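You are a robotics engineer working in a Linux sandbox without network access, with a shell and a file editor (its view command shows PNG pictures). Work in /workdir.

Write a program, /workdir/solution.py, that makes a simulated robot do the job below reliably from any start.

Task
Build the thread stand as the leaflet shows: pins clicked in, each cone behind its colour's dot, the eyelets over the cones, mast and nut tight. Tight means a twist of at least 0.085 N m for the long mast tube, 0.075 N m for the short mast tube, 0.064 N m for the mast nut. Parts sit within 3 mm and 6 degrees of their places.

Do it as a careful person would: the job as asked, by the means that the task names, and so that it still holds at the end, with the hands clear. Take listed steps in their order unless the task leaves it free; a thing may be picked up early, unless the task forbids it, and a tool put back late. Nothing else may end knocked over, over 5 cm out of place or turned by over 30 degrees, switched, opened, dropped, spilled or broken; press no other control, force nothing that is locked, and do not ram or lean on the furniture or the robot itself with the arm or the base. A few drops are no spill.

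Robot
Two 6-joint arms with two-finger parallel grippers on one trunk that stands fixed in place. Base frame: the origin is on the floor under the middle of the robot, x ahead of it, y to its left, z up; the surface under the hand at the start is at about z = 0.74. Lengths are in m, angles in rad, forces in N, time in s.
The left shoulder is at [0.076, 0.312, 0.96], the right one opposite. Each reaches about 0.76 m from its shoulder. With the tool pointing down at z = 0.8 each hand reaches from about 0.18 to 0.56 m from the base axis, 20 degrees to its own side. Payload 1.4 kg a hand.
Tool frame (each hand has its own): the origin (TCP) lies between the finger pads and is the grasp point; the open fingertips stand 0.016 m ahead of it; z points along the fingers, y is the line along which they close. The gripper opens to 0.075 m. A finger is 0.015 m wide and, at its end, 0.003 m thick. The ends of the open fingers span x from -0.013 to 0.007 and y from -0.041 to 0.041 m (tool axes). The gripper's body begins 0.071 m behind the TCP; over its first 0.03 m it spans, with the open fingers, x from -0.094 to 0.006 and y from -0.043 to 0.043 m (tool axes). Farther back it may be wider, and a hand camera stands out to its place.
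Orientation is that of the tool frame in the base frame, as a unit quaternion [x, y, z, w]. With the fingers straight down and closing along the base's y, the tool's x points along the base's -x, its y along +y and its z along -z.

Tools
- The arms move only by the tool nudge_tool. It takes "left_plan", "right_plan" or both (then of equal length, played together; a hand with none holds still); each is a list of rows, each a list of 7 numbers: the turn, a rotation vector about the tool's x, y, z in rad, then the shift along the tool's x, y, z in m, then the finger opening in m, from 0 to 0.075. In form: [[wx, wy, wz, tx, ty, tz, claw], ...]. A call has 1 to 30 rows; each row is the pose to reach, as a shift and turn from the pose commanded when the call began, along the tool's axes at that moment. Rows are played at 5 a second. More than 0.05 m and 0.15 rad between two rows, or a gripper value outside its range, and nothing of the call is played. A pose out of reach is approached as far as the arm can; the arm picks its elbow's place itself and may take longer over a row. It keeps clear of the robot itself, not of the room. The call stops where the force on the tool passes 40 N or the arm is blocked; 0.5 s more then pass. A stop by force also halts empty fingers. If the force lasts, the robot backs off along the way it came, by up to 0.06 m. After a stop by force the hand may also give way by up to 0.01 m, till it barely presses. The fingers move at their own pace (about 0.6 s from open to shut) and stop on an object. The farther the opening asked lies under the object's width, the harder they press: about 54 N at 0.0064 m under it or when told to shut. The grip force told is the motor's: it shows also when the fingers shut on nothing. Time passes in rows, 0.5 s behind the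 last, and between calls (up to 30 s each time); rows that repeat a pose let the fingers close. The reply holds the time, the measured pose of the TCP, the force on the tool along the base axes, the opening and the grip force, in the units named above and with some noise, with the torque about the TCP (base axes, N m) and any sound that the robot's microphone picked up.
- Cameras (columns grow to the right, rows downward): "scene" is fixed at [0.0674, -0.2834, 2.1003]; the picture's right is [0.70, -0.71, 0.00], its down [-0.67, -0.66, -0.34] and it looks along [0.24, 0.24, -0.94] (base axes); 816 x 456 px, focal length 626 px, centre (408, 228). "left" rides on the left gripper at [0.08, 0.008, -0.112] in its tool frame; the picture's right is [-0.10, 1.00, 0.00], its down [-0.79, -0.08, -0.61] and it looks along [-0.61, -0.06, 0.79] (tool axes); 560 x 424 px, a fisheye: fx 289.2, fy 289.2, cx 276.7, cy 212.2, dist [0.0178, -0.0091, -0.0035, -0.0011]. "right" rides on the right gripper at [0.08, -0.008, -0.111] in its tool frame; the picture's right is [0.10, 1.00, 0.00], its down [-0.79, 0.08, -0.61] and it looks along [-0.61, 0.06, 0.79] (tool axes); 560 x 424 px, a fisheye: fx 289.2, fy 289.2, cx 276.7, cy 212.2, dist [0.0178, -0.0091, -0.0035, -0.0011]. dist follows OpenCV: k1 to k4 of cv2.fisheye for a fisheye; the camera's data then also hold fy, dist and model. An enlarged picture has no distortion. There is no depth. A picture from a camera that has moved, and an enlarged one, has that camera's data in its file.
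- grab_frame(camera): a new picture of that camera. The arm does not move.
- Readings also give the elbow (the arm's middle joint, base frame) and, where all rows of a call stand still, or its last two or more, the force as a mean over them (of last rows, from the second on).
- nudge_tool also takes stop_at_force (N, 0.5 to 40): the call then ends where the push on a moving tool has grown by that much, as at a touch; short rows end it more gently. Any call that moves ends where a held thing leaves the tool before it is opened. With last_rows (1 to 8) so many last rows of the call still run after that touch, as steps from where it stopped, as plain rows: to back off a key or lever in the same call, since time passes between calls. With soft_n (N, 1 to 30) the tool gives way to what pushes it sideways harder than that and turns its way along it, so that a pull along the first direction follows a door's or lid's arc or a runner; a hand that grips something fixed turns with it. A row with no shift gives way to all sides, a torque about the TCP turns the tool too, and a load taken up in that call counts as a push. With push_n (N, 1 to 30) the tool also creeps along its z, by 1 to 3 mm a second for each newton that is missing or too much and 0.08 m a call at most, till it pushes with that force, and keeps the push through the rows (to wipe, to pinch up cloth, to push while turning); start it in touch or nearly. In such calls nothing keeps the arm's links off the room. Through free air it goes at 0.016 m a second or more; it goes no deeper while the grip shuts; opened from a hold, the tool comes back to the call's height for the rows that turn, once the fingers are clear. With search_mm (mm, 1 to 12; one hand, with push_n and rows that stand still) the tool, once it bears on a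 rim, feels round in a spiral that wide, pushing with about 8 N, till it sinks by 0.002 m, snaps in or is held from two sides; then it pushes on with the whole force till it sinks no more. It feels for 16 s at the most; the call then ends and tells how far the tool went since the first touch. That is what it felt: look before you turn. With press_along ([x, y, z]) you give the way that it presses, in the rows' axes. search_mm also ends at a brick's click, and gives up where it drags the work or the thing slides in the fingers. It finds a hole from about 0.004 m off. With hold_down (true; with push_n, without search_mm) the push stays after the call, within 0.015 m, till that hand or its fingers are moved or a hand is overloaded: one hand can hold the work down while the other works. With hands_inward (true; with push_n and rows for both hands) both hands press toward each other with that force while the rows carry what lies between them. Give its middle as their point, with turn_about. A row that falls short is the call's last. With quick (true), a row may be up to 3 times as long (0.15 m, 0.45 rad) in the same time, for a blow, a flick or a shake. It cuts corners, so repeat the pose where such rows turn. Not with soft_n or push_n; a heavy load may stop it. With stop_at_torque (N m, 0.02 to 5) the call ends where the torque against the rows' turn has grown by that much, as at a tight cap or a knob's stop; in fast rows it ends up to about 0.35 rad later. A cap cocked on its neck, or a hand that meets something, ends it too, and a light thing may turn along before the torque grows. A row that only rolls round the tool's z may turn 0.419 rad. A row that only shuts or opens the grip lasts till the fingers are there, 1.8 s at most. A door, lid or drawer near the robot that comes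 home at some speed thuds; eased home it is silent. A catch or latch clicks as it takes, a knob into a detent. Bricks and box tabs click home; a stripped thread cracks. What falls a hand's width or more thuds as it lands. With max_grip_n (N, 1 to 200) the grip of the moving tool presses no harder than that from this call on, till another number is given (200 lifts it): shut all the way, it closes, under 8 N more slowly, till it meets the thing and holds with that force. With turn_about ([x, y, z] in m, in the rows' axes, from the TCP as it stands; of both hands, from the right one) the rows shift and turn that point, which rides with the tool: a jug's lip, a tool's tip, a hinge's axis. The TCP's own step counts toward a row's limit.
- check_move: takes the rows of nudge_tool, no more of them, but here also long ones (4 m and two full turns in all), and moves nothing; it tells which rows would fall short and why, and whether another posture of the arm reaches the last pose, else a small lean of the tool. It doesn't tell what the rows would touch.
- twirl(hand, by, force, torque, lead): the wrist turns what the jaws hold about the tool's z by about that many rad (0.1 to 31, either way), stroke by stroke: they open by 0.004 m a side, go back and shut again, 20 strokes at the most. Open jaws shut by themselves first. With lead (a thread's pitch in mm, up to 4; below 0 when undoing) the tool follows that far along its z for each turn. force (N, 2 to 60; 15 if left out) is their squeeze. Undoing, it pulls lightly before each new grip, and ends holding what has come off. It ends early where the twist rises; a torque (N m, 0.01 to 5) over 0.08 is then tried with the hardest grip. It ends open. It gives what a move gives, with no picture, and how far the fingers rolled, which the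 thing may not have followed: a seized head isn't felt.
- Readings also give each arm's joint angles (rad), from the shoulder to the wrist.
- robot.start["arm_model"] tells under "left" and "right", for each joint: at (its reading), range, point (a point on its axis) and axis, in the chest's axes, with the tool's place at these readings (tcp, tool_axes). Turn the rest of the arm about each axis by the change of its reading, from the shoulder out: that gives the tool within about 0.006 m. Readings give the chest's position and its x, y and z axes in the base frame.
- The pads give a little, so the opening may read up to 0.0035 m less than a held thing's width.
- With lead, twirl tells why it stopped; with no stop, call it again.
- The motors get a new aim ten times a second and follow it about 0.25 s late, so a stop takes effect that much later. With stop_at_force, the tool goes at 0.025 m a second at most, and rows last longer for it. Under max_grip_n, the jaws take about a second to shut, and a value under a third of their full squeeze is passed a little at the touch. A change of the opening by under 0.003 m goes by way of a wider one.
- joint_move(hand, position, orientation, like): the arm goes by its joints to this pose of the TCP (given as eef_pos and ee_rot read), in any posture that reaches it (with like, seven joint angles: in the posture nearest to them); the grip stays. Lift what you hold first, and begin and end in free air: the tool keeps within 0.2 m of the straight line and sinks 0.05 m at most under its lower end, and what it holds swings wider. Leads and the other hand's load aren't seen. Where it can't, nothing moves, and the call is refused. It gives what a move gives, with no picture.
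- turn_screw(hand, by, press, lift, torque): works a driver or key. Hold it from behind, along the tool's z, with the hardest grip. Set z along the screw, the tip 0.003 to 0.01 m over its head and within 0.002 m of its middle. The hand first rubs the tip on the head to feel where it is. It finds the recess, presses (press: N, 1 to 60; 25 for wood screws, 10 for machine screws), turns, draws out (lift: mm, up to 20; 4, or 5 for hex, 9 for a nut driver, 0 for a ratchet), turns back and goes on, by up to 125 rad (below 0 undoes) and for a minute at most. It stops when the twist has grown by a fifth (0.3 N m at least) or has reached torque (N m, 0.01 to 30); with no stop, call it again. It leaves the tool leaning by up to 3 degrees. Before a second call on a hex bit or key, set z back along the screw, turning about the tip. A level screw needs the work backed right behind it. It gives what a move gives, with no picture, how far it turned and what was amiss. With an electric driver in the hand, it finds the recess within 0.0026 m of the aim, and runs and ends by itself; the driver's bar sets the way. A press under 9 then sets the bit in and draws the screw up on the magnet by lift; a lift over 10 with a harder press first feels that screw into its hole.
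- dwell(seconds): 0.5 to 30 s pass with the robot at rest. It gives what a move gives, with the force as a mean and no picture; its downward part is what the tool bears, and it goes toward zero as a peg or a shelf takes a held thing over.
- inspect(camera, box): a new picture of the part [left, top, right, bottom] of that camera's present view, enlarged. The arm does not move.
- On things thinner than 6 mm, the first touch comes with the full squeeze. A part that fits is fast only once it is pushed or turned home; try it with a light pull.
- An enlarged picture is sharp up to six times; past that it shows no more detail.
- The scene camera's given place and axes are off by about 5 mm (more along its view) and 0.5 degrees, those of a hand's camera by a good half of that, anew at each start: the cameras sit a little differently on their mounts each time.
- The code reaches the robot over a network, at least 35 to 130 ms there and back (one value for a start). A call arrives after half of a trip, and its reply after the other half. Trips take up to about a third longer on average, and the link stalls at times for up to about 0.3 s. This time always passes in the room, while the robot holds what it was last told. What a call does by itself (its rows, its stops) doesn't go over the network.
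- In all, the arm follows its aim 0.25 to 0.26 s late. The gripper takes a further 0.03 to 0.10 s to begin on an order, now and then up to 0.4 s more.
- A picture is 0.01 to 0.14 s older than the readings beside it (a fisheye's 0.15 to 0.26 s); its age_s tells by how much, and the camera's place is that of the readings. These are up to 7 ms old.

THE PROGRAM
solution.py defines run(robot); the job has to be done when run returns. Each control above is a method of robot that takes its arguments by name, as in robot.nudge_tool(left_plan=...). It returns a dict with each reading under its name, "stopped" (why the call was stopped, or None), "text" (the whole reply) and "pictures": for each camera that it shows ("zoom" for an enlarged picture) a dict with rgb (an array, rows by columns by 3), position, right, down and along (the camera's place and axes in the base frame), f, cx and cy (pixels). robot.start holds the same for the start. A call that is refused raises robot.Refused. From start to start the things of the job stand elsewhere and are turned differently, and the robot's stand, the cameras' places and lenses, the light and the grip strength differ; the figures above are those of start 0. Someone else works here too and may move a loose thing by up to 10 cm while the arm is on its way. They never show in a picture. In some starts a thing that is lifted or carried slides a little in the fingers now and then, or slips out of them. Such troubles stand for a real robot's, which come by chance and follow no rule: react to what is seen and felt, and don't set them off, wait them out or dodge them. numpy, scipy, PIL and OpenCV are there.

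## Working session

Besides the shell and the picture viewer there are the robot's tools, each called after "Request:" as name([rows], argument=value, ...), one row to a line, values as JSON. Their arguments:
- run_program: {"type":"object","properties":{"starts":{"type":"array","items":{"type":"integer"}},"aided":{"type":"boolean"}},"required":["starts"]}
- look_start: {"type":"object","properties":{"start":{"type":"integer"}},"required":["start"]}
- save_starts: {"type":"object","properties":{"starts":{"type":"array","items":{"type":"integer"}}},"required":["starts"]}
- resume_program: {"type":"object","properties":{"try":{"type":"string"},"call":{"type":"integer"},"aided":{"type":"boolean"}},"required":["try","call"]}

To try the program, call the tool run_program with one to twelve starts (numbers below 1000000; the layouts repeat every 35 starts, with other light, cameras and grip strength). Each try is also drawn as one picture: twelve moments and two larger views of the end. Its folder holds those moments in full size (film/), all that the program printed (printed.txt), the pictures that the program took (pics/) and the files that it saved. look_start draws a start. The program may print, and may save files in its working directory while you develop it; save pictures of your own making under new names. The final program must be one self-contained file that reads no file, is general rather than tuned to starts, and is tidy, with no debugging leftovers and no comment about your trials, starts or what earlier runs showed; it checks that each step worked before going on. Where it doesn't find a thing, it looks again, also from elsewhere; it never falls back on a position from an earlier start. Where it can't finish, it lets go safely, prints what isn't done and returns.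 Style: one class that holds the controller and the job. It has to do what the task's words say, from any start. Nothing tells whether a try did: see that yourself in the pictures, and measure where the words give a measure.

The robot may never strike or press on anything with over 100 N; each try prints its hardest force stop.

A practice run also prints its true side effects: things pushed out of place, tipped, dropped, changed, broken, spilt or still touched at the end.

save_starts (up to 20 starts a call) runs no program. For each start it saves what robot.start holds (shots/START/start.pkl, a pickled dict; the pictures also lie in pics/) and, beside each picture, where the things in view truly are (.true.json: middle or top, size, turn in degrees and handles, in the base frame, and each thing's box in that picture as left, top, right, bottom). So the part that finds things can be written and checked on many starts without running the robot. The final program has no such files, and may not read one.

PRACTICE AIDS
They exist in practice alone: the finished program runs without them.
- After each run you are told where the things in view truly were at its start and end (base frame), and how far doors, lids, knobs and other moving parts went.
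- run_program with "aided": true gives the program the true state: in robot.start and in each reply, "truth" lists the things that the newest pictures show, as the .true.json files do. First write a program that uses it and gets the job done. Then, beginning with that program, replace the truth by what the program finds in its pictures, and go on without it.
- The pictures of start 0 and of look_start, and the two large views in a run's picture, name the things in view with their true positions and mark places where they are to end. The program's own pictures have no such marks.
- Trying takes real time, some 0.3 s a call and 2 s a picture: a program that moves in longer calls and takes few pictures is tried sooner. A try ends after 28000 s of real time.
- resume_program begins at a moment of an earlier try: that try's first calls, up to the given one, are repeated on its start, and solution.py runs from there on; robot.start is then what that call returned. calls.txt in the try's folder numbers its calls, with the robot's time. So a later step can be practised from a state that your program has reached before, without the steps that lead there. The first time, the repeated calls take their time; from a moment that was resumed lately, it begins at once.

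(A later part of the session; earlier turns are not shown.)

```bash
cd /workdir; cat src/a_geom.py src/b_marks.py src/c_shapes.py
```

```text
"""Builds the thread stand with two soft arms and their hand cameras.

Everything is worked out in the frame of the stand's base plate: the origin is the middle of
the row of holes, on the plate's top; x points away from the dots and z up.
"""
import functools
import itertools
from types import SimpleNamespace as Record

import cv2
import numpy as np
from scipy.optimize import least_squares
from scipy.ndimage import gaussian_filter1d
from scipy.spatial import ConvexHull
from scipy.spatial.distance import cdist
from scipy.spatial.transform import Rotation

SIDES = ('left', 'right')
OTHER = {'left': 'right', 'right': 'left'}
SIGN = {'left': 1, 'right': -1}
UP = np.array([0.0, 0.0, 1.0])
DEG = np.pi / 180
OPEN = 0.075


# ---------------------------------------------------------------- poses

def unit(v):
    v = np.asarray(v, float)
    return v / (np.linalg.norm(v, axis=-1, keepdims=True) + 1e-12)


def spin(vector):
    return Rotation.from_rotvec(vector).as_matrix()


def spin_of(matrix):
    return Rotation.from_matrix(matrix).as_rotvec()


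def about(axis, angle):
    """Rotation matrices about coordinate axis 0, 1 or 2, for any array of angles."""
    angle = np.asarray(angle, float)
    i, j = (axis + 1) % 3, (axis + 2) % 3
    out = np.zeros(angle.shape + (3, 3))
    out[..., axis, axis] = 1
    out[..., i, i] = out[..., j, j] = np.cos(angle)
    out[..., j, i] = np.sin(angle)
    out[..., i, j] = -out[..., j, i]
    return out


def pose(place=(0, 0, 0), turn=np.eye(3)):
    place, turn = np.asarray(place, float), np.asarray(turn, float)
    out = np.zeros(np.broadcast_shapes(place.shape[:-1], turn.shape[:-2]) + (4, 4))
    out[..., :3, :3], out[..., :3, 3], out[..., 3, 3] = turn, place, 1
    return out


def inverse(frame):
    turn = np.swapaxes(frame[..., :3, :3], -1, -2)
    return pose(-(turn @ frame[..., :3, 3:])[..., 0], turn)


def carry(frame, points):
    """Points given in a frame (or in a stack of frames), in that frame's parent."""
    points = np.asarray(points, float)
    if points.ndim == 1:
        return frame[..., :3, :3] @ points + frame[..., :3, 3]
    return points @ np.swapaxes(frame[..., :3, :3], -1, -2) + frame[..., None, :3, 3]


def shifted(frame, by):
    return pose(frame[..., :3, 3] + by, frame[..., :3, :3])


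def swung(frame, centre, angle):
    """A frame turned about the vertical through a point."""
    turn = about(2, angle)
    return pose(centre - turn @ centre, turn) @ frame


def pointed(frame, place, axis):
    """A frame moved to a place with its z along an axis, turned as little as that needs."""
    hinge = np.cross(frame[:3, 2], axis)
    return pose(place, spin(unit(hinge) * np.arctan2(np.linalg.norm(hinge), frame[:3, 2] @ axis)) @ frame[:3, :3])


def leaning(heading, lean):
    """Tool orientation: fingers down, then leaned toward a heading; they close level."""
    return about(2, heading) @ about(1, np.pi - np.asarray(lean))


def apart(a, b):
    """Distance and angle between two poses."""
    return (np.linalg.norm(a[..., :3, 3] - b[..., :3, 3], axis=-1),
            np.linalg.norm(spin_of(np.swapaxes(a[..., :3, :3], -1, -2) @ b[..., :3, :3]), axis=-1))


def between(a, b, shares):
    shares = np.asarray(shares, float)[:, None]
    turn = spin_of(b[:3, :3] @ a[:3, :3].T)
    return pose(a[:3, 3] + shares * (b[:3, 3] - a[:3, 3]), spin(shares * turn) @ a[:3, :3])


# ---------------------------------------------------------------- the arm's links

def links_of(start, side):
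    """Link lengths and joint limits, from the arm model put into its zero posture."""
    model, joints = start['arm_model'][side], [0, 1, 3, 4, 5, 6]
    at, limits, points, axes = (np.array(model[k], float)[joints] for k in ('at', 'range', 'point', 'axis'))
    zero = np.array([0, 0, 0, 0, np.pi / 2, 0])
    frame, where, ways = pose(start['chest position'], np.array(start['chest axes']).T), [], []
    for point, axis, angle in zip(points, unit(axes), zero - at):
        where.append(carry(frame, point))
        ways.append(frame[:3, :3] @ axis)
        turn = spin(axis * angle)
        frame = frame @ pose(point - turn @ point, turn)
    signs = np.sign([way[k] for way, k in zip(ways, (2, 1, 1, 1, 0, 2))])
    wrist = np.array([where[5][0], where[5][1], where[4][2]])
    flat = np.array([1, 0, 1])
    return Record(foot=np.array([*where[0][:2], where[1][2]]), shoulder=where[1][0] - where[0][0],
                  upper=(where[2] - where[1]) * flat, fore=(where[3] - where[2]) * flat,
                  neck=(wrist - where[3]) * flat, hand=carry(frame, model['tcp']) - wrist,
                  limits=np.sort((limits - zero[:, None]) * signs[:, None], axis=1))


def forward(links, q, joints=False):
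    """Tool poses for joint angles; with joints, also shoulder, elbow and both wrist points."""
    q = np.asarray(q, float)
    plane, pitch = about(2, q[..., 0]), np.cumsum(q[..., 1:4], axis=-1)
    chain = [links.foot + plane[..., 0] * links.shoulder]
    for k, link in enumerate((links.upper, links.fore, links.neck)):
        turn = plane @ about(1, pitch[..., k])
        chain.append(chain[-1] + turn @ link)
    turn = turn @ about(0, q[..., 4]) @ about(2, q[..., 5])
    tool = pose(chain[-1] + turn @ links.hand, turn)
    return (tool, np.stack(chain, axis=-2)) if joints else tool


def backward(links, tool):
    """Joint angles for tool poses, and the room left to the nearest limit (negative: out of reach)."""
    wrist = tool[..., :3, 3] - tool[..., :3, :3] @ links.hand - links.foot
    heading = np.arctan2(wrist[..., 1], wrist[..., 0])
    local = about(2, -heading) @ tool[..., :3, :3]
    pitch = np.arctan2(local[..., 0, 2], local[..., 2, 2]) % (2 * np.pi)
    wag = np.arcsin(np.clip(-local[..., 1, 2], -1, 1))
    roll = np.arctan2(local[..., 1, 0], local[..., 1, 1])
    neck = about(1, pitch) @ links.neck
    out = np.hypot(wrist[..., 0], wrist[..., 1]) - links.shoulder - neck[..., 0]
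    rise = wrist[..., 2] - neck[..., 2]
    a, b, span = np.linalg.norm(links.upper), np.linalg.norm(links.fore), np.hypot(out, rise)
    bend = np.arccos(np.clip((span ** 2 - a * a - b * b) / (2 * a * b), -1, 1))
    lift = np.arctan2(out, rise) - np.arctan2(b * np.sin(bend), a + b * np.cos(bend))
    upper, fore = (np.arctan2(link[0], link[2]) for link in (links.upper, links.fore))
    shoulder, elbow = lift - upper, bend - fore + upper
    q = np.stack([heading, shoulder, elbow, pitch - shoulder - elbow, wag, roll], axis=-1)
    room = np.minimum(q - links.limits[:, 0], links.limits[:, 1] - q).min(axis=-1)
    room = np.minimum(room, np.where(span < a + b, bend - 0.25, -0.25 + 5 * (a + b - span)))
    return q, np.minimum(room, 3 * (np.hypot(wrist[..., 0], wrist[..., 1]) - 0.1))


# ---------------------------------------------------------------- cameras

def to_pixels(view, local):
    """Pixels of points given in the camera's own axes."""
    if view.bend is None:
        return local[..., :2] / np.maximum(local[..., 2:], 1e-4) * view.f + view.centre
    off = np.hypot(local[..., 0], local[..., 1]) + 1e-12
    angle = np.minimum(np.arctan2(off, local[..., 2]), 1.45)
    return local[..., :2] * (angle * np.polyval(view.bend, angle ** 2) / off * view.f)[..., None] + view.centre


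def project(view, points):
    return to_pixels(view, (np.asarray(points) - view.pose[:3, 3]) @ view.pose[:3, :3])


def local_rays(view, pixels):
    flat = (np.asarray(pixels, float) - view.centre) / view.f
    if view.bend is None:
        return unit(np.concatenate([flat, np.ones_like(flat[..., :1])], axis=-1))
    off = angle = np.linalg.norm(flat, axis=-1, keepdims=True) + 1e-12
    for _ in range(6):
        angle = off / np.polyval(view.bend, angle ** 2)
    return np.concatenate([flat * np.sin(angle) / off, np.cos(angle)], axis=-1)


def rays(view, pixels):
    return local_rays(view, pixels) @ view.pose[:3, :3].T


def on_level(view, pixels, height):
    way = rays(view, pixels)
    return view.pose[:3, 3] + way * (height - view.pose[2, 3]) / np.minimum(way[..., 2:], -1e-3)


def in_picture(view, pixels, margin=3):
    size = np.array(view.rgb.shape[1::-1])
    inside = ((pixels > margin) & (pixels < size - 1 - margin)).all(axis=-1)
    return inside if view.bend is None else inside & (np.linalg.norm(pixels - view.centre, axis=-1) < view.f - margin)


def sample(image, pixels):
    """An image's values at a two-dimensional array of pixels."""
    pixels = np.asarray(pixels, np.float32)
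    if pixels.size == 0:
        return np.zeros(pixels.shape[:2] + image.shape[2:], np.float32)
    return np.float32(cv2.remap(image, pixels[..., 0], pixels[..., 1], cv2.INTER_LINEAR, borderMode=cv2.BORDER_REPLICATE))


def view_of(picture):
    axes = np.array([picture['right'], picture['down'], picture['along']], float).T
    bend = np.r_[np.asarray(picture['dist'])[::-1], 1] if picture.get('model') == 'fisheye' else None
    return Record(rgb=np.array(picture['rgb'], np.uint8), f=float(picture['f']), bend=bend, maps={}, reach=0.5,
                  centre=np.array([picture['cx'], picture['cy']], float) - 0.5,
                  told=pose(picture['position'], Rotation.from_matrix(axes).as_matrix()))
def mm(v): return np.round(np.asarray(v) * 1000, 1)  #DBG


# ---------------------------------------------------------------- the base plate's marks

COLOURS = ('yellow', 'green', 'red', 'blue')
HOLES = np.array([[0.0, 0.065 * k, 0.0] for k in (1.5, 0.5, -0.5, -1.5)])
MARKS = np.vstack([HOLES + [-0.036, 0, 0.0003], HOLES - 0.0003 * UP])
MARK_KINDS = COLOURS + ('hole',) * 4
MARK_RADII = (0.006,) * 4 + (0.004,) * 4


def colour_name(share):
    """Names a spot by its red, green and blue as shares of the white around it."""
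    red, green, blue = share
    if max(share) - min(share) < 0.1:
        return 'hole'
    if red > max(0.7, blue + 0.2) and green > blue + 0.15:
        return 'yellow'
    if red > max(green + 0.1, blue):
        return 'red'
    if blue > max(green, red + 0.1):
        return 'blue'
    return 'green' if green > red else 'hole'


def spots(rgb, size):
    """Spots up to size pixels wide on plain white: middle, colour name, area and roundness."""
    rgb = np.float32(rgb)
    pale = cv2.GaussianBlur(rgb.min(axis=2), (0, 0), 0.6)
    ground = cv2.morphologyEx(pale, cv2.MORPH_CLOSE, np.ones((size, size), np.uint8))
    count, labels, boxes, _ = cv2.connectedComponentsWithStats(((pale < 0.72 * ground) & (ground > 70)).astype(np.uint8))
    found = []
    for label, (x, y, w, h, area) in enumerate(boxes[1:count], 1):
        rim = 4 + min(w, h) // 9
        if area < max(4, 0.4 * w * h) or min(x, y, pale.shape[1] - x - w, pale.shape[0] - y - h) < rim:
            continue
        window = np.s_[y - rim:y + h + rim, x - rim:x + w + rim]
        inside, patch = labels[window] == label, rgb[window]
        away = cv2.distanceTransform((~inside).astype(np.uint8), cv2.DIST_L2, 3)
        ring = patch[(away > rim / 2 - 0.1) & (away < rim - 0.5)]
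        white = np.median(ring, axis=0)
        if white.min() < max(70, 0.7 * white.max()) or np.percentile(ring.min(axis=1), 10) < 0.8 * white.min():
            continue
        dark = np.maximum(1 - (patch / white).min(axis=2), 1e-3)
        core = inside & (dark >= np.percentile(dark[inside], 50))
        weight = np.clip((dark / np.median(dark[core]) - 0.2) / 0.6, 0, 1) * (away < rim / 2)
        grid = np.mgrid[window][::-1].reshape(2, -1)
        widths = np.linalg.eigvalsh(np.cov(grid, aweights=weight.ravel()))
        found.append(Record(at=grid @ weight.ravel() / weight.sum(), area=weight.sum(),
                            kind=colour_name(np.median(patch[core] / white, axis=0)),
                            round=np.sqrt(max(widths[0], 0) / widths[1])))
    return found


def plate_in(view, height):
    """The plate's pose in a view's frame, from the pattern of its marks alone; None if not there."""
    found = spots(view.rgb, 41)
    if len(found) < 6:
        return None
    places = on_level(view, np.array([s.at for s in found]), height)[:, :2] @ [1, 1j]
    marks, alike = MARKS[:, :2] @ [1, 1j], np.array([[s.kind == kind for s in found] for kind in MARK_KINDS])
    best, answer = 4.5, None
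    for a, b in itertools.combinations(range(4), 2):
        for i, j in itertools.product(np.flatnonzero(alike[a]), np.flatnonzero(alike[b])):
            scale = (places[j] - places[i]) / (marks[b] - marks[a])
            origin = places[i] - scale * marks[a]
            miss = (np.abs((origin + scale * marks)[:, None] - places) + ~alike).min(axis=1)
            score = np.clip(1.2 - miss / 0.012, 0, 1).sum()
            if 0.8 < abs(scale) < 1.25 and score > best:
                best, answer = score, pose([origin.real, origin.imag, height], about(2, np.angle(scale)))
    return answer


def match_marks(view):
    """Pairs marks with spots where the camera's pose may be off by several degrees."""
    found = spots(view.rgb, 41)
    if len(found) < 5:
        return [], None
    pixels = np.array([s.at for s in found])
    seen, due = rays(view, pixels), unit(MARKS - view.pose[:3, 3])
    alike = np.array([[s.kind == kind for s in found] for kind in MARK_KINDS])
    best, answer = 3.5, ([], None)
    for (a, i), (b, j) in itertools.combinations(np.argwhere(alike & (due @ seen.T > np.cos(0.15))), 2):
        if a == b or i == j:
            continue
        turn = Rotation.align_vectors(due[[a, b]], seen[[i, j]])[0]
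        miss = np.linalg.norm(due[:, None] - turn.apply(seen), axis=2) + ~alike
        score = np.clip(1 - miss.min(axis=1) / 0.04, 0, 1).sum()
        if score > best and turn.magnitude() < 0.16:
            hits = np.flatnonzero(miss.min(axis=1) < 0.03)
            best, answer = score, (list(hits), pixels[miss[hits].argmin(axis=1)])
    return answer


def measure_marks(view, wanted):
    """The pixels of those wanted marks that show whole near where they are due."""
    step, half = 0.0004, 60
    grid = np.pad((np.mgrid[:2 * half + 1, :2 * half + 1][::-1].transpose(1, 2, 0) - half) * step, ((0, 0), (0, 0), (0, 1)))
    hits, pixels = [], []
    for k in wanted:
        sight = MARKS[k] - view.pose[:3, 3]
        size = 2 * MARK_RADII[k] * view.f * -sight[2] / (sight @ sight)
        if size < 2.5 or not in_picture(view, project(view, MARKS[k] + grid[45:76:30, 45:76:30])).all():
            continue
        for spot in spots(sample(view.rgb, project(view, MARKS[k] + grid)), 51):
            off = np.r_[(spot.at - half) * step, 0]
            share = spot.area * step ** 2 / (np.pi * MARK_RADII[k] ** 2)
            if spot.kind == MARK_KINDS[k] and 0.75 < share < 1.4 and spot.round > 0.8 and np.linalg.norm(off) < 0.015:
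                hits.append(k)
                pixels.append(project(view, MARKS[k] + off))
    return hits, np.array(pixels)


# ---------------------------------------------------------------- shapes (given in mm, kept in m)

def turned(profile, at=(0, 0)):
    """A convex piece turned about z from (height, radius) pairs: its corners, finely and coarsely."""
< truncated lines 335-372 >
...count] for k in range(count)]
    edges, corners = np.array(edges), np.vstack([piece[0] for piece in pieces]) / 1000
    cloud = edges[np.unique(np.rint(edges[:, :3] / 0.006), axis=0, return_index=True)[1], :3]
    return Record(cloud=cloud, points=edges[:, :3], along=edges[:, 3:6], faces=(edges[:, 6:9], edges[:, 9:12]), piece=edges[:, 12].astype(int),
                  lengths=edges[:, 13], solids=np.array([faces_of(piece[1]) for piece in pieces]), corners=corners,
                  pieces=[piece[1] / 1000 for piece in pieces],
                  middle=(corners.min(axis=0) + corners.max(axis=0)) / 2, span=np.ptp(corners, axis=0), height=corners[:, 2].max(), **more)


def round_hull(*profile):
    """What a round part's silhouette is made from: its two widest rings, and how much it tapers."""
    (low, wide), (high, narrow) = profile
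    rings = [(1.017 * r * np.cos(a), 1.017 * r * np.sin(a), z) for z, r in profile for a in np.arange(12) * np.pi / 6]
    return {'hull': np.array(rings) / 1000, 'taper': np.arctan2(wide - narrow, high - low)}


EYELETS = HOLES + [-0.045, 0, 0.007]
SHAPES = {
    'stud': shape_of(turned([(0, 5), (13, 5), (14, 4)]), shade=0),
    'rest': shape_of(turned([(0, 11), (16, 11)]), shade=0),
    'long tube': shape_of(turned([(0, 8.4), (115, 8.4)]), turned([(115, 3.8), (125.7, 3.8), (127, 2.8)]),
                          shade=0, shaft=(0.115, 0.0084), taper=0.0),
    'short tube': shape_of(turned([(0, 7), (80, 7)]), turned([(80, 2.8), (102.7, 2.8), (104, 2)]),
                           shade=0, shaft=(0.08, 0.007), taper=0.0),
    'pin': shape_of(turned([(0, 2.8), (1.2, 4), (11, 4)]), turned([(11, 7.5), (14, 7.5)]), turned([(14, 4), (95.2, 4), (97, 2.2)]),
                    shade=0, shaft=(0.095, 0.004), taper=0.043),
    'holder': shape_of(turned([(0, 19), (2, 19)]), *(blade([(2, 18.8), (33.7, 15)], k * np.pi / 4) for k in range(4)),
                       shade=1, finned=True, bores=(0.0045, 0.0045), **round_hull((0, 19), (34, 14.4))),
    'cone': shape_of(turned([(0, 22), (6, 22)]), turned([(6, 25), (9, 26), (87, 18.5), (90, 16.5)]),
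                     turned([(90, 12), (100, 11)]), shade=0, bores=(0.0195, 0.009), **round_hull((7, 26), (88, 18))),
    'nut': shape_of(turned([(0, 10), (2, 12), (13, 12), (14, 11)]), shade=1, bores=(0.003, 0.003), **round_hull((0.5, 11.8), (13.7, 11.8))),
    'arm': shape_of(turned([(0, 9), (14, 9)]), block((-6, 6), (-108, -6), (3, 11)), block((-6, 6), (6, 108), (3, 11)),
                    *(turned([(5.5, 6), (8.5, 6)], at) for at in EYELETS[:, :2] * 1000), shade=0),
}
STUD = np.array([0.045, 0.0, 0.0])


def solids_at(solids, frame):
    normals = solids[..., :3] @ frame[:3, :3].T
    return np.concatenate([normals, solids[..., 3:] - normals @ frame[:3, 3:]], axis=-1)


def outside(solids, points):
    """How far points lie outside the nearest of some solids (negative: inside)."""
    heights = solids[..., :3] @ points.reshape(-1, 3).T + solids[..., 3:]
    return heights.max(axis=1).min(axis=0).reshape(points.shape[:-1])


BOARD, TABLE = -0.018, -0.029
BENCH = shape_of(block((-190, 110), (-320, 320), (-29, -18)), block((-48, 58), (-136, 136), (-18, 0)))
GROUND = np.vstack([BENCH.solids, [faces_of(block((-900, 900), (-900, 900), (-200, -29))[0])]])
WALL = faces_of(block((-900, 900), (630, 900), (-200, 900))[0])
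ANY_LEAFLET = np.array([(x + z / 2, y, z) for x in (150, 500) for y in (-330, 320) for z in (-29, 260)])
LEAFLET = np.array([(x, y, z) for x, z in ((-5, 0), (152, 260), (200, 260), (200, 0)) for y in (-220, 220)], float)
UNSEEN = faces_of(block((-240, 200), (-600, 600), (-200, 113))[0])
TRUNK = shape_of(block((-300, 157), (-450, 450), (770, 862)), *(turned([(862, 42), (1000, 42)], (60, y)) for y in (-300, 300))).solids


def ground_at(places):
    """The height of the plate, the board or the table under some places."""
    x, y = np.asarray(places)[..., 0], np.abs(np.asarray(places)[..., 1])
    return np.where((np.abs(x - 0.005) < 0.053) & (y < 0.136), 0, np.where((np.abs(x + 0.04) < 0.15) & (y < 0.32), BOARD, TABLE))


def table_cells(step, middle=(0, 0), radius=1.0):
    """A grid of places on the ground, over the part of the table that the hands work on."""
    places = np.mgrid[-0.23:0.171:step, -0.44:0.481:step].reshape(2, -1).T
    places = places[np.linalg.norm(places - middle[:2], axis=1) < radius]
    return np.c_[places, ground_at(places)]


def wedge(*sections):
    """The corners of a piece of a finger, from sections given as (z, back edge, thickness)."""
    return np.array([(x, y, z) for z, back, thick in sections for x in (7, back) for y in (0, thick)], float)


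FINGER = [wedge((16, -7, 3.5), (-15, -30, 10)), wedge((-15, -30, 10), (-35, -64, 28)), wedge((-35, -64, 28), (-45, -92, 30), (-56, -92, 30))]
BODY = [block(*spans)[0] for spans in (((-94, 7), (-48, 48), (-55, -90)), ((-74, -14), (-30, 30), (-90, -200)),
                                       ((-14, 70), (-12, 12), (-112, -135)), ((66, 100), (-22, 22), (-104, -140)))]
FINGERTIPS = shape_of(*[((wedge((17, -6.4, 2.3), (-14, -29.5, 8.2)).clip(None, [6, 99, 99]) + [-1, 38.5, 0]) * [1, sign, 1],) * 2
                        for sign in (1, -1)], shade=1)
FINGERTIPS.lengths[FINGERTIPS.points[:, 2] < -0.0135] = 0


HAND_BALLS = np.array([(0, 0, -5, 45), (-20, 22, -55, 40), (-20, -22, -55, 40), (-65, 22, -60, 40), (-65, -22, -60, 40),
                       (-44, 0, -120, 35), (-44, 0, -160, 35), (20, 0, -123, 20), (50, 0, -123, 20), (83, 0, -122, 25)]) / 1000


@functools.lru_cache(maxsize=None)
def gripper_at(gap_mm):
    pieces = [(piece + [0, gap_mm / 2, 0]) * [1, sign, 1] for piece in FINGER for sign in (1, -1)] + BODY
    return Record(solids=np.array([faces_of(piece) for piece in pieces]), corners=np.vstack(pieces) / 1000)


def gripper(gap):
    """The fingers and the gripper's body in the tool's frame, as solids and as their corners."""
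    return gripper_at(int(round(gap * 1000)))


def blocked(solids, eye, points, swell, through=1.0):
    """Which solids stand between the eye and each point (through above 1: also behind it)."""
    start = solids[..., :3] @ eye + solids[..., 3] - swell
    rate = np.einsum('skd,nd->nsk', solids[..., :3], points - eye)
    cross = -start / np.where(np.abs(rate) < 1e-9, 1e-9, rate)
    enter = np.where(rate <= -1e-9, cross, 0).max(axis=2)
    return enter < np.minimum(np.where(rate > -1e-9, cross, through).min(axis=2), through)


def unhidden(lens, camera, solids):
    """A mask of the pixels that see past some solids."""
    height, width = lens.rgb.shape[:2]
    pixels = np.mgrid[1.5:height:4, 1.5:width:4][::-1].transpose(1, 2, 0)
    hidden = blocked(solids, camera[:3, 3], carry(camera, local_rays(lens, pixels.reshape(-1, 2))), 0.003).any(axis=1)
    mask = in_picture(lens, pixels, 5) & ~hidden.reshape(pixels.shape[:2])
    return cv2.resize(np.float32(mask), (width, height), interpolation=cv2.INTER_NEAREST)


# ---------------------------------------------------------------- fitting outlines to pictures

def outline(shape, frame, view, screens):
    """A shape's outline where the view shows it: points, pixels, and the outward direction there."""
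    eye = carry(inverse(frame), view.pose[:3, 3])
    sight = eye - shape.points
    keep = np.flatnonzero(((sight * shape.faces[0]).sum(axis=1) > 0) != ((sight * shape.faces[1]).sum(axis=1) > 0))
    own = blocked(shape.solids, eye, shape.points[keep], 0.0003, 3.0)
    own[np.arange(len(keep)), shape.piece[keep]] = False
    keep = keep[~own.any(axis=1)]
    points = carry(frame, shape.points[keep])
    pixels = project(view, points)
    along = project(view, points + 0.001 * shape.along[keep] @ frame[:3, :3].T) - pixels
    outward = project(view, points + 0.001 * (shape.faces[0] + shape.faces[1])[keep] @ frame[:3, :3].T) - pixels
    normals = unit(along[:, ::-1] * [1, -1])
    normals *= np.sign((normals * outward).sum(axis=1, keepdims=True))
    scale = view.f / np.linalg.norm(sight[keep], axis=1)
    weights = np.minimum(np.linalg.norm(along, axis=1) * shape.lengths[keep] * 1000 / np.maximum(3, 0.002 * scale), 1)
    shown = in_picture(view, pixels, 6) & ((points - view.pose[:3, 3]) @ view.pose[:3, 2] > 0.02)
    if hasattr(view, 'free'):
        shown &= sample(view.free, pixels[None])[0] > 0.99
    if len(screens) and shown.any():
        shown[shown] = ~blocked(screens, view.pose[:3, 3], points[shown], 0.0012, 0.985).any(axis=1)
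    return Record(points=points[shown], pixels=pixels[shown], normals=normals[shown], weights=weights[shown], scale=scale[shown])


def edge_strength(view, pixels, normals, reach, shade):
    """How much of an edge lies at each half pixel along the normals, from 0 to 1.
    With shade 1 only edges that grow brighter outward count."""
    offsets = np.arange(-2 * reach - 2, 2 * reach + 3) / 2
    line = pixels[:, None] + normals[:, None] * offsets[:, None]
    side = normals[:, None, ::-1] * [1, -1]
    strip = np.log(sum(sample(view.rgb, line + k * side) for k in (-1, 0, 1)) / 3 + 25)
    slope = gaussian_filter1d(strip, 1.6 if view.bend is not None else 2.4, axis=1, order=1, mode='nearest')[:, 2:-2] * 2
    size = np.sqrt((slope ** 2).mean(axis=2) + 3 * slope.var(axis=2))
    if shade:
        size *= slope.mean(axis=2) * shade > 0
    ridge = np.maximum(size - gaussian_filter1d(size, 3, axis=1, mode='nearest'), 0)
    return ridge / (0.008 + cv2.dilate(ridge, np.ones((1, 9), np.uint8))) * np.tanh(size / (0.12 if shade else 0.05)) ** 0.5


def best_shift(strength, slopes, weights, search):
    """The parameters (in units of their spreads) that lay most outline points on edges.
    slopes tells by how many pixels each of them moves each point along its normal."""
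    rows, half = np.arange(len(strength)), strength.shape[1] // 2
    offsets = (np.arange(strength.shape[1]) - half) / 2
    count, starts = slopes.shape[1], np.zeros((1, slopes.shape[1]))
    if search:
        spread = np.linalg.norm(slopes, axis=1).mean()
        wide = cv2.dilate(strength, np.ones((1, 2 * int(1 + spread / 4) + 1), np.uint8))
        tries = np.random.default_rng(0).normal(size=(3000, count)) * np.linspace(0.2, 1.3, 3000)[:, None]
        cells = np.clip(np.rint(2 * tries @ slopes.T).astype(int) + half, 0, 2 * half)
        order = np.argsort(0.5 * (tries ** 2).sum(axis=1) - wide[rows, cells] @ weights)
        for shift in tries[order[:60]]:
            if len(starts) < 7 and np.abs((starts - shift) @ slopes.T).mean(axis=1).min() > 1 + spread / 6:
                starts = np.vstack([starts, shift])
    best = None
    for shift in starts:
        for width in (3, 2, 1.5, 1, 1, 0.8, 0.8) if search else (1.5, 1, 1, 0.8, 0.8, 0.8):
            due = slopes @ shift
            pull = strength * np.exp(-0.5 * ((offsets - due[:, None]) / width) ** 2)
            mass = pull.sum(axis=1) + 1e-9
            trust = weights * mass / (mass + 0.7)
            grip = slopes.T @ (slopes * trust[:, None]) / width ** 2 + np.eye(count)
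            target = due + 1.4 * (pull @ offsets / mass - due)
            shift = np.linalg.solve(grip, slopes.T @ (trust * target) / width ** 2)
        hits = (strength * (np.abs(offsets - (slopes @ shift)[:, None]) < 0.8)).max(axis=1)
        score = hits @ weights - 0.5 * shift @ shift
        if best is None or score > best.score:
            best = Record(shift=shift, score=score, share=hits @ weights / weights.sum(), grip=grip)
    return best


def fit_outline(shape, frame, sights, moves):
    moves = np.array(moves, float)
    best = Record(frame=frame, share=0.0, seen=0.0, score=0.0)
    for search in (True, False):
        middle, parts = carry(frame, shape.middle), []
        for view, screens in sights:
            line = outline(shape, frame, view, screens)
            if line.weights.sum() > 3:
                moved = line.points + 0.01 * (moves[:, None, :3] + np.cross(moves[:, None, 3:], line.points - middle))
                line.slopes = (100 * (project(view, moved) - line.pixels) * line.normals).sum(axis=2).T
                parts.append((view, line))
        if not parts:
            return best
        slopes = np.vstack([np.c_[line.slopes, np.outer(line.scale * (0.0005 if shape.shade else 0.0002), np.eye(len(parts))[k])]
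                            for k, (_, line) in enumerate(parts)])
        reach = int(np.clip(2.5 * np.linalg.norm(slopes, axis=1).max(), 6, 70)) if search else 6
        strength = np.vstack([edge_strength(view, line.pixels, line.normals, reach, shape.shade) for view, line in parts])
        weights = np.concatenate([line.weights for _, line in parts])
        best = best_shift(strength, slopes, weights, search)
        step = best.shift[:len(moves)] @ moves
        frame = pose(middle + step[:3], spin(step[3:])) @ pose(-middle) @ frame
        best.frame, best.seen = frame, weights.sum()
    return best


def fit_shape(shape, frame, sights, moves):
    """Fits a shape's pose to views. sights holds (view, solids that may hide it); moves holds the ways
    the pose may be off, each a shift and a turn about the shape's middle of a likely size.
    Gives the pose, the share of the outline that lies on edges, and how much outline was seen."""
    if not hasattr(shape, 'finned'):
        return fit_outline(shape, frame, sights, moves)
    fit = max((fit_outline(shape, frame @ pose(turn=about(2, angle)), sights, [*moves, [0, 0, 0, *0.06 * frame[:3, 2]]])
               for angle in np.arange(5) * 9 * DEG), key=lambda one: one.score)
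    fit.frame = pointed(frame, fit.frame[:3, 3], fit.frame[:3, 2])
    return fit


def redirected(view, seen, due):
    """A view turned a little, so that what it shows at one point comes to lie at another."""
    eye = view.pose[:3, 3]
    return Record(**{**vars(view), 'pose': pose(eye, spin(np.cross(unit(seen - eye), unit(due - eye))) @ view.pose[:3, :3])})


def fit_views(shape, frame, sights, moves):
    """Fits a shape's pose to views that need not quite agree: they are first turned to meet at its middle."""
    fits, middle = [fit_shape(shape, frame, [sight], moves) for sight in sights], carry(frame, shape.middle)
    if len(fits) < 2:
        return fits[0] if fits else Record(frame=frame, share=0.0, seen=0.0)
    seen = np.array([carry(fit.frame, shape.middle) for fit in fits])
    ways = unit(seen - [view.pose[:3, 3] for view, _ in sights])
    grips = np.array([(np.eye(3) - np.outer(way, way)) * fit.share ** 3 for way, fit in zip(ways, fits)])
    step = np.linalg.solve(grips.sum(axis=0) + 0.005 * np.eye(3), np.einsum('nij,nj->i', grips, seen - middle))
    sights = [(redirected(view, point, middle + step), screens) for (view, screens), point in zip(sights, seen)]
    return fit_shape(shape, shifted(frame, step), sights, np.array(moves) * [0.3, 0.3, 0.3, 1, 1, 1])


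def slides(*sizes):
    return [[*np.eye(3)[k] * size, 0, 0, 0] for k, size in enumerate(sizes) if size]


def tilts(*sizes):
    return [[0, 0, 0, *np.eye(3)[k] * size] for k, size in enumerate(sizes) if size]
```

```bash
cd /workdir; sed -n 1,45p src/c_shapes.py; cat src/d_finding.py src/e_kit.py
```

```text
# ---------------------------------------------------------------- shapes (given in mm, kept in m)

def turned(profile, at=(0, 0)):
    """A convex piece turned about z from (height, radius) pairs: its corners, finely and coarsely."""
    def corners(count, swell):
        angles = np.arange(count) * 2 * np.pi / count
        return np.array([[at[0] + swell * r * np.cos(a), at[1] + swell * r * np.sin(a), z] for z, r in profile for a in angles])
    ends = (profile[0], profile[-1])
    fine, slope = corners(40, 1.0), (ends[1][1] - ends[0][1]) / (ends[1][0] - ends[0][0])
    bulge = max(r - ends[0][1] - slope * (z - ends[0][0]) for z, r in profile)
    profile = [(z, r + bulge) for z, r in ends]
    return fine, corners(12, 1.02)


def block(xs, ys, zs):
    return (np.array(list(itertools.product(xs, ys, zs)), float),) * 2


def blade(profile, angle):
    """A thin upright plate through the z axis, from (height, radius) pairs."""
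    return (np.array([(x, y, z) for z, r in profile for x in (-r, r) for y in (-0.8, 0.8)]) @ about(2, angle),) * 2


def faces_of(corners):
    """The planes that bound a convex piece, always fourteen of them."""
    planes = ConvexHull(np.asarray(corners, float) / 1000).equations
    return np.resize(planes[np.unique(planes.round(4) + 0.0, axis=0, return_index=True)[1]], (14, 4))


def shape_of(*pieces, **more):
    """A shape's solid pieces, and points along its edges with the two faces that meet there."""
    edges = []
    for number, (corners, _) in enumerate(pieces):
        hull = ConvexHull(corners / 1000)
        for a, neighbours in enumerate(hull.neighbors):
            for b in neighbours[neighbours > a]:
                one, two = hull.equations[[a, b], :3]
                if one @ two < 0.9999:
                    start, end = hull.points[np.intersect1d(hull.simplices[a], hull.simplices[b])]
                    count = max(1, round(np.linalg.norm(end - start) / 0.002))
                    edges += [[*start + (end - start) * (k + 0.5) / count, *unit(end - start), *one, *two, number,
                               np.linalg.norm(end - start) / count] for k in range(count)]
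    edges, corners = np.array(edges), np.vstack([piece[0] for piece in pieces]) / 1000


# ---------------------------------------------------------------- finding parts in pictures

HUES = {'yellow': (0.22, -1.15), 'green': (-0.55, -0.48), 'red': (1.15, 0.0), 'blue': (-0.47, 0.36)}


def layer(view, name):
    """A map of a view: its lightness, its glints, the run of its edges, its dark things or those of a colour."""
    if name not in view.maps:
        light = np.log(cv2.GaussianBlur(np.float32(view.rgb), (0, 0), 0.7) + 12)
        hue = light[..., ::2] - light[..., 1:2]
        if name == 'light':
            value = light.mean(axis=2)
        elif name == 'glint':
            specks = cv2.morphologyEx(light.mean(axis=2), cv2.MORPH_TOPHAT, cv2.getStructuringElement(cv2.MORPH_ELLIPSE, (9, 9)))
            value = cv2.GaussianBlur(cv2.dilate(np.tanh(specks / 0.2), np.ones((3, 3), np.uint8)), (0, 0), 1.0)
        elif name == 'grain':
            down, right = np.gradient(light, axis=(0, 1))
            moments = np.stack([right ** 2 - down ** 2, 2 * right * down, right ** 2 + down ** 2], axis=2).mean(axis=3)
            moments = cv2.GaussianBlur(moments, (0, 0), 1.2)
            value = moments[..., :2] / (moments[..., 2:] + 0.012 ** 2)
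        elif name == 'dark':
            value = -2 * light.max(axis=2) - 3 * np.maximum(np.linalg.norm(hue, axis=2) - 0.25, 0)
        else:
            share = hue @ [1, 1j] / complex(*HUES[name])
            value = np.clip(2.5 * (share.real - 1.5 * np.abs(share.imag)) - 0.5, 0, 1)
        view.maps[name] = np.float32(value)
    return view.maps[name]


def without(view, pieces, before=None):
    """A view with some convex pieces, given by their corners, left out of what it shows; or only those before a point."""
    free, eye = np.ones_like(view.free), view.pose[:3, 3]
    for corners in pieces:
        corners = corners[(corners - eye) @ view.pose[:3, 2] > 0.01]
        if len(corners) > 2 and (before is None or np.linalg.norm((corners.mean(axis=0) - eye)[:2]) < np.linalg.norm((before - eye)[:2])):
            cv2.fillConvexPoly(free, cv2.convexHull(np.int32(np.rint(project(view, corners)))), 0)
    return Record(**{**vars(view), 'free': view.free * cv2.erode(free, np.ones((3, 3), np.uint8))})


def shown(view, points):
    """Whether a view shows these points near enough to tell anything about them."""
    sight = points - view.pose[:3, 3]
    free = sample(view.free, project(view, points).reshape(-1, 1, 2)).reshape(points.shape[:-1])
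    return (free > 0.99) & (np.linalg.norm(sight, axis=-1) < view.reach) & (sight @ view.pose[:3, 2] > 0.04)


def nearest_views(views, point, most):
    return sorted((view for view in views if shown(view, point[None])[0]), key=lambda view: np.linalg.norm(view.pose[:3, 3] - point))[:most]


def pooled(views, points, measure):
    """The mean of a measure over the views that show each point. What only one view speaks for counts little."""
    values, weights = np.zeros((2, len(views) + 1, len(points)))
    for k, view in enumerate(views):
        rows = np.flatnonzero(shown(view, points))
        if len(rows):
            values[k, rows], weights[k, rows] = measure(view, rows)
            weights[k] *= np.minimum(0.3 / np.linalg.norm(points - view.pose[:3, 3], axis=1), 1.5)
    weights[(values * weights).argmax(axis=0), np.arange(len(points))] *= 0.3
    return (values * weights).sum(axis=0) / (weights.sum(axis=0) + 0.3)


def circle(count, radius=1.0):
    angles = np.arange(count) * 2 * np.pi / count
    return radius * np.c_[np.cos(angles), np.sin(angles), 0 * angles]


def peaks(points, votes, spacing, least, most):
    """The numbers of the points with most votes, each some way off the ones before."""
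    found, votes = [], votes.copy()
    while len(found) < most and votes.max(initial=0) > least:
        found.append(int(np.argmax(votes)))
        votes[np.linalg.norm(points - points[found[-1]], axis=1) < spacing] = 0
    return found


def blob_votes(views, name, points, inner, outer):
    """How much each point looks like the middle of a dark or coloured blob whose size lies between two radii."""
    def measure(view, rows):
        middle = project(view, points[rows])[:, None]
        scale = view.f / np.linalg.norm(points[rows] - view.pose[:3, 3], axis=1)[:, None, None]
        within = sample(layer(view, name), middle + scale * circle(6, inner)[:, :2]).mean(axis=1)
        round_it = np.sort(sample(layer(view, name), middle + scale * circle(12, outer)[:, :2]), axis=1)[:, 7]
        return np.clip(within - round_it, 0, 1), 1
    return pooled(views, points, measure)


def rod_scores(shape, frames, views):
    """How well the two sides of a rod's shaft and the glint of its tip show, for each of many poses."""
    lines = carry(frames, np.linspace(0.017, shape.shaft[0] - 0.004, 7)[:, None] * UP)
    tips = carry(frames, (shape.height - 0.002) * UP)

    def sides(view, rows):
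        pixels = project(view, lines[rows])
        run = pixels[:, -1] - pixels[:, 0]
        normal = unit(run[:, ::-1] * [1, -1])
        half = (shape.shaft[1] * view.f / np.linalg.norm(lines[rows] - view.pose[:3, 3], axis=2))[..., None] * normal[:, None]
        double = np.c_[normal[:, 0] ** 2 - normal[:, 1] ** 2, 2 * normal[:, 0] * normal[:, 1]][:, None]
        one, two = ((sample(layer(view, 'grain'), pixels + sign * half) * double).sum(axis=2) for sign in (1, -1))
        free = sample(view.free, pixels)
        value = ((0.25 * (one + two) + 0.5 * np.minimum(one, two)) * free).sum(axis=1) / (free.sum(axis=1) + 1e-6)
        return np.maximum(value, 0), free.mean(axis=1) * np.minimum(np.linalg.norm(run, axis=1) / 30, 1)

    def tip(view, rows):
        return sample(layer(view, 'glint'), project(view, tips[rows, None]))[:, 0], 1

    return np.sqrt(pooled(views, lines[:, 3], sides) * pooled(views, tips, tip))


def silhouette_scores(shape, name, frames, views):
    """How well a round shape's silhouette parts something dark or coloured from the ground, for each of many poses."""
    corners = carry(frames, shape.hull)

    def measure(view, rows):
        pixels = project(view, corners[rows])
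        hull = np.take_along_axis(pixels, (pixels @ circle(16)[:, :2].T).argmax(axis=1)[..., None], axis=1)
        sides = np.roll(hull, -1, axis=1) - hull
        rim = np.concatenate([hull + share * sides for share in (0.25, 0.75)], axis=1)
        outward = np.tile(unit(sides[..., ::-1] * [1, -1]), (1, 2, 1))
        step = np.clip(0.0018 * view.f / np.linalg.norm(corners[rows, 0] - view.pose[:3, 3], axis=1), 1.6, 4)[:, None, None]
        beyond, within, deep = (sample(layer(view, name), places) for places in (
            rim + step * outward, rim - step * outward, 0.5 * (rim + pixels.mean(axis=1, keepdims=True))))
        lengths = np.tile(np.linalg.norm(sides, axis=2), (1, 2))
        weights = lengths * sample(view.free, rim + step * outward)
        value = 0.6 * np.tanh(1.5 * (within - beyond)) + 0.4 * np.tanh(1.5 * (deep - beyond))
        return (value * weights).sum(axis=1) / (weights.sum(axis=1) + 1e-6), weights.sum(axis=1) / lengths.sum(axis=1)
    return pooled(views, carry(frames, shape.middle), measure)


def bore_scores(shape, frames, views):
    """How well the dark bore shows in the end that faces the camera, for each of many poses."""
    def measure(view, rows):
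        facing = (unit(view.pose[:3, 3] - frames[rows, :3, 3]) * frames[rows, :3, 2]).sum(axis=1)
        low, high = (np.vstack([circle(4, 0.4 * radius), circle(8, radius + 0.0014)]) + height * UP
                     for radius, height in zip(shape.bores, (0, shape.height)))
        points = np.where(facing[:, None, None] > 0, carry(frames[rows], high), carry(frames[rows], low))
        light = sample(layer(view, 'light'), project(view, points))
        return np.tanh((np.sort(light[:, 4:], axis=1)[:, :5].mean(axis=1) - light[:, :4].mean(axis=1)) / 0.25), facing ** 2
    return pooled(views, carry(frames, shape.middle), measure)


def resting(shape, places, axes):
    """Poses of a round shape that touches the ground, its middle over some places and its axis along some ways."""
    places, axes = np.broadcast_arrays(places, unit(axes))
    across = unit(np.cross([0.01, 1, 0.013], axes))
    turns = np.stack([across, np.cross(axes, across), axes], axis=-1)
    frames = pose(places - turns @ shape.middle, turns)
    points = carry(frames, shape.cloud)
    return shifted(frames, (ground_at(points) - points[..., 2]).max(axis=-1)[..., None] * UP)


def improve(shape, score, place, axis, spread, lean):
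    """Improves a resting pose by trying ever smaller changes of its place and of its axis."""
    random = np.random.default_rng(0)
    best = np.r_[place, axis]
    for size in (1, 0.6, 0.35, 0.2):
        tries = best + size * random.normal(size=(150, 6)) * [spread, spread, 0, lean, lean, lean]
        best = tries[np.argsort(score(resting(shape, tries[:, :3], tries[:, 3:])))[-6:]].mean(axis=0)
    frame = resting(shape, best[:3], best[3:])
    return Record(frame=frame, score=score(frame[None])[0])


def blob_poses(shape, name, views, place):
    """The likely poses of a dark or coloured round part near a place. Any but the upright one has to fit clearly better."""
    def score(frames):
        return 0.75 * silhouette_scores(shape, name, frames, views) + 0.25 * bore_scores(shape, frames, views)

    standing = improve(shape, score, place, UP, 0.006, 0)
    places = carry(standing.frame, shape.middle) + np.random.default_rng(0).normal(size=(40, 3)) * 0.004
    axes = np.vstack([circle(count, np.sin(tilt)) + np.cos(tilt) * UP
                      for tilt, count in ((0.3, 8), (0.55, 8), (np.pi / 2 + shape.taper, 20), (np.pi, int(shape.taper > 0)))])
    scores = score(resting(shape, places, axes[:, None]).reshape(-1, 4, 4)).reshape(len(axes), -1)
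    others = [improve(shape, score, places[scores[k].argmax()], axes[k], 0.002, 0.1) for k in peaks(axes, scores.max(axis=1), 0.45, 0, 4)]
    level = np.ptp(ground_at(carry(standing.frame, shape.hull))) == 0
    return [standing] + [Record(frame=one.frame, score=one.score - 0.03) for one in others if one.frame[2, 2] < 0.98 or not level]


def find_blobs(kind, name, views, cells, known, most):
    """The likeliest poses of cones of a colour, or of dark holders or nuts."""
    shape = SHAPES[kind]
    radius, points = shape.corners[:, 0].max(), cells + 0.4 * shape.height * UP
    votes = blob_votes([without(view, known) for view in views], name, points, 0.35 * radius, max(1.5 * radius, 0.6 * shape.height))
    return [one for k in peaks(points, votes, 1.8 * radius, 0.3, most)
            for one in blob_poses(shape, name, [without(view, known, points[k]) for view in nearest_views(views, points[k], 8)], points[k])]


def find_rods(kind, views, cells, known, most):
    """The likeliest poses of standing pins or tubes."""
    shape, found = SHAPES[kind], []
    for k in peaks(cells, rod_scores(shape, pose(cells), [without(view, known) for view in views]), 0.012, 0.2, most):
        near = [without(view, known, cells[k]) for view in nearest_views(views, cells[k] + shape.middle, 8)]
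        rod = improve(shape, lambda frames: rod_scores(shape, frames, near), cells[k], UP, 0.003, 0)
        fit = fit_shape(shape, rod.frame, [(view, []) for view in near], slides(0.0015, 0.0015, 0.001) + tilts(0.015, 0.015))
        found.append(Record(frame=fit.frame, score=0.9 * np.sqrt(rod.score * fit.share)))
    return found


def find_arm(views, cells, known):
    """The likeliest poses of the guide arm, from the colours of its eyelets and the outline of its bar."""
    views, points, found = [without(view, known) for view in views], cells[cells[:, 2] < 0] + 0.015 * UP, []
    spots_of = [points[peaks(points, blob_votes(views, colour, points, 0.004, 0.012), 0.02, 0.05, 4)] for colour in COLOURS]
    for a, b in itertools.combinations(range(4), 2):
        for one, two in itertools.product(spots_of[a], spots_of[b]):
            scale = complex(*(two - one)[:2]) / complex(*(EYELETS[b] - EYELETS[a])[:2])
            turn = about(2, np.angle(scale))
            frame = pose((one + two - turn @ (EYELETS[a] + EYELETS[b])) / 2, turn)
            if abs(abs(scale) - 1) < 0.1 and all(max(np.divide(apart(frame, old.frame), (0.008, 0.1))) > 1 for old in found):
                fit = fit_shape(SHAPES['arm'], frame, [(view, []) for view in nearest_views(views, frame[:3, 3], 5)],
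                                slides(0.003, 0.003, 0.005) + tilts(0, 0, 0.04))
                found.append(Record(frame=fit.frame, score=fit.share))
    return found


def find_leaflet(views):
    """The pose of the leaflet's lower edge, from the line of shadow under it; None where that does not show."""
    xs, ys = np.arange(0.1, 0.3, 0.002), np.arange(-0.42, 0.42, 0.004)
    points = np.stack(np.meshgrid(xs, ys, [TABLE]), axis=-1).reshape(-1, 3)

    def measure(view, rows):
        light = sample(layer(view, 'light'), project(view, points[rows, None] + np.outer([0, -0.009, 0.006], [1, 0, 0])))
        return np.clip((light[:, 1:].min(axis=1) - light[:, 0]) / 0.06, 0, 1), 1

    shadow = np.float32(pooled(views, points, measure)).reshape(len(ys), len(xs))
    x, y, turn = np.mgrid[0.13:0.23:0.003, -0.16:0.16:0.008, -0.3:0.3:0.015].reshape(3, -1)
    frames = pose(np.c_[x, y, np.full(len(x), TABLE)], about(2, turn))
    edges = (carry(frames, np.outer(np.linspace(-0.21, 0.21, 50), [0, 1, 0]))[..., :2] - [xs[0], ys[0]]) / [0.002, 0.004]
    scores = np.concatenate([sample(shadow, some).mean(axis=1) for some in np.array_split(edges, 4)])
    return frames[scores.argmax()] if scores.max() > 0.25 else None


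# ---------------------------------------------------------------- the kit

KIT = [('cone', colour) for colour in COLOURS] + [(kind, None) for kind in 4 * ['holder'] + ['nut', 'arm', 'long tube', 'short tube'] + 4 * ['pin']]
HOVER, STAND_OFF, LIFT, REST_DEPTH = 0.02, 0.05, 0.035, 0.014
PECKS = np.vstack([np.zeros(3), circle(6, 0.0018), circle(12, 0.0035)])
SURE, LIKELY, FAINT = 0.6, 0.5, 0.3
LEANS = (-60, -45, -25, 0, 15, 30, 38, 45, 52, 60, 67, 75, 90, 112, 135)


def handling(holds, width, opening, squeeze, stands=False, early=(0,), rests=(), headings=range(0, 360, 10), leans=LEANS, thread=None):
    """How a kind of part is handled; lengths in mm, forces in N.
    holds: the heights where it may be pinched, each with how far ahead of the pads' middle; width: what the fingers then span.
    stands: whether it may be stood on the table. early: how far above its seat it may be let go.
    rests: where blocks stand under it on the board."""
    options = np.array([(height / 1000, ahead / 1000, lean, 0.6 * rank + abs(lean - 0.75))
                        for rank, (height, ahead) in enumerate(holds) for lean in np.array(leans) * DEG])
    grasps = pose(options[:, None, :1] * UP, leaning(np.array(headings) * DEG, options[:, 2:3])) @ pose(-options[:, None, 1:2] * UP)
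    return Record(grasps=grasps, costs=options[:, 3:], hold=options[0, :2], width=width / 1000, opening=opening / 1000, squeeze=squeeze,
                  stands=stands, early=np.array(early) / 1000, rests=np.array(rests) / 1000, thread=thread)


def thread(run, turns, squeezes, twists):
    """run: how far (mm) a part is drawn in by its thread, in about so many turns. It is turned with the first squeeze (N) until
    the first twist (N m) is felt, and pulled up with the second. The mast is made tighter than the nut, lest the nut turn it."""
    return Record(run=run / 1000, turns=turns, squeezes=squeezes, twists=twists)


HANDLING = {
    'cone': handling([(78, 0)], 39, 58, 30, stands=True),
    'holder': handling([(21, 4), (25, 9)], 33, 54, 30, stands=True, early=(0, 15, 30)),
    'nut': handling([(14, 8), (10, 12)], 24, 40, 25, stands=True, thread=thread(6, 6.3, (16, 24), (0.09, 0.12))),
    'arm': handling([(11, 8)], 18, 36, 40, rests=[(0, -70), (0, 70)], headings=(77, 83, 90, 97, 103, 257, 263, 270, 277, 283),
                    leans=(0, 15, 30, 38, 45, 49, 52, 54)),
    'pin': handling([(80, 0), (84, 12)], 8, 30, 200, rests=[(0, 0)]),
    'long tube': handling([(100, 0), (90, 10)], 17, 40, 200, rests=[(0, 0)], thread=thread(4, 3, (32, 200), (0.12, 0.25))),
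    'short tube': handling([(68, 0), (64, 10)], 14, 36, 200, rests=[(0, 0)], thread=thread(4, 3, (32, 200), (0.12, 0.23))),
}


def errand(kind, place, depth, guide, colour=None):
    """A step of the leaflet: a part goes to a place, depth (mm) below the mouth where it meets its guide (None: a hole)."""
    return Record(kind=kind, colour=colour, seat=pose(place), depth=depth / 1000, guide=guide, name=' '.join(filter(None, (colour, kind))))


ERRANDS = ([errand('long tube', STUD, 14, 'stud'), errand('short tube', STUD + 0.115 * UP, 12, 'long tube')]
           + [errand('pin', hole - 0.011 * UP, 11, None) for hole in HOLES[::-1]]
           + [errand('holder', hole + 0.003 * UP, 83, 'pin') for hole in HOLES[::-1]]
           + [errand('cone', hole, 86, 'holder', colour) for hole, colour in zip(HOLES[::-1], COLOURS[::-1])]
           + [errand('arm', STUD + 0.195 * UP, 24, 'short tube'), errand('nut', STUD + 0.209 * UP, 10, 'short tube')])


def sways(part, size):
    """The ways in which a part may be turned from its pose, as far as they show."""
    return tilts(size, size, 2 * size * (part.kind == 'arm'))


def levelled(frame):
    """A round part's frame turned about its own axis until its y is level."""
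    across = unit(np.cross(UP, frame[:3, 2])) if abs(frame[2, 2]) < 0.99 else unit(np.cross(frame[:3, 2], [1, 0, 0]))
    return pose(frame[:3, 3], np.stack([np.cross(across, frame[:3, 2]), across, frame[:3, 2]], axis=1))
```

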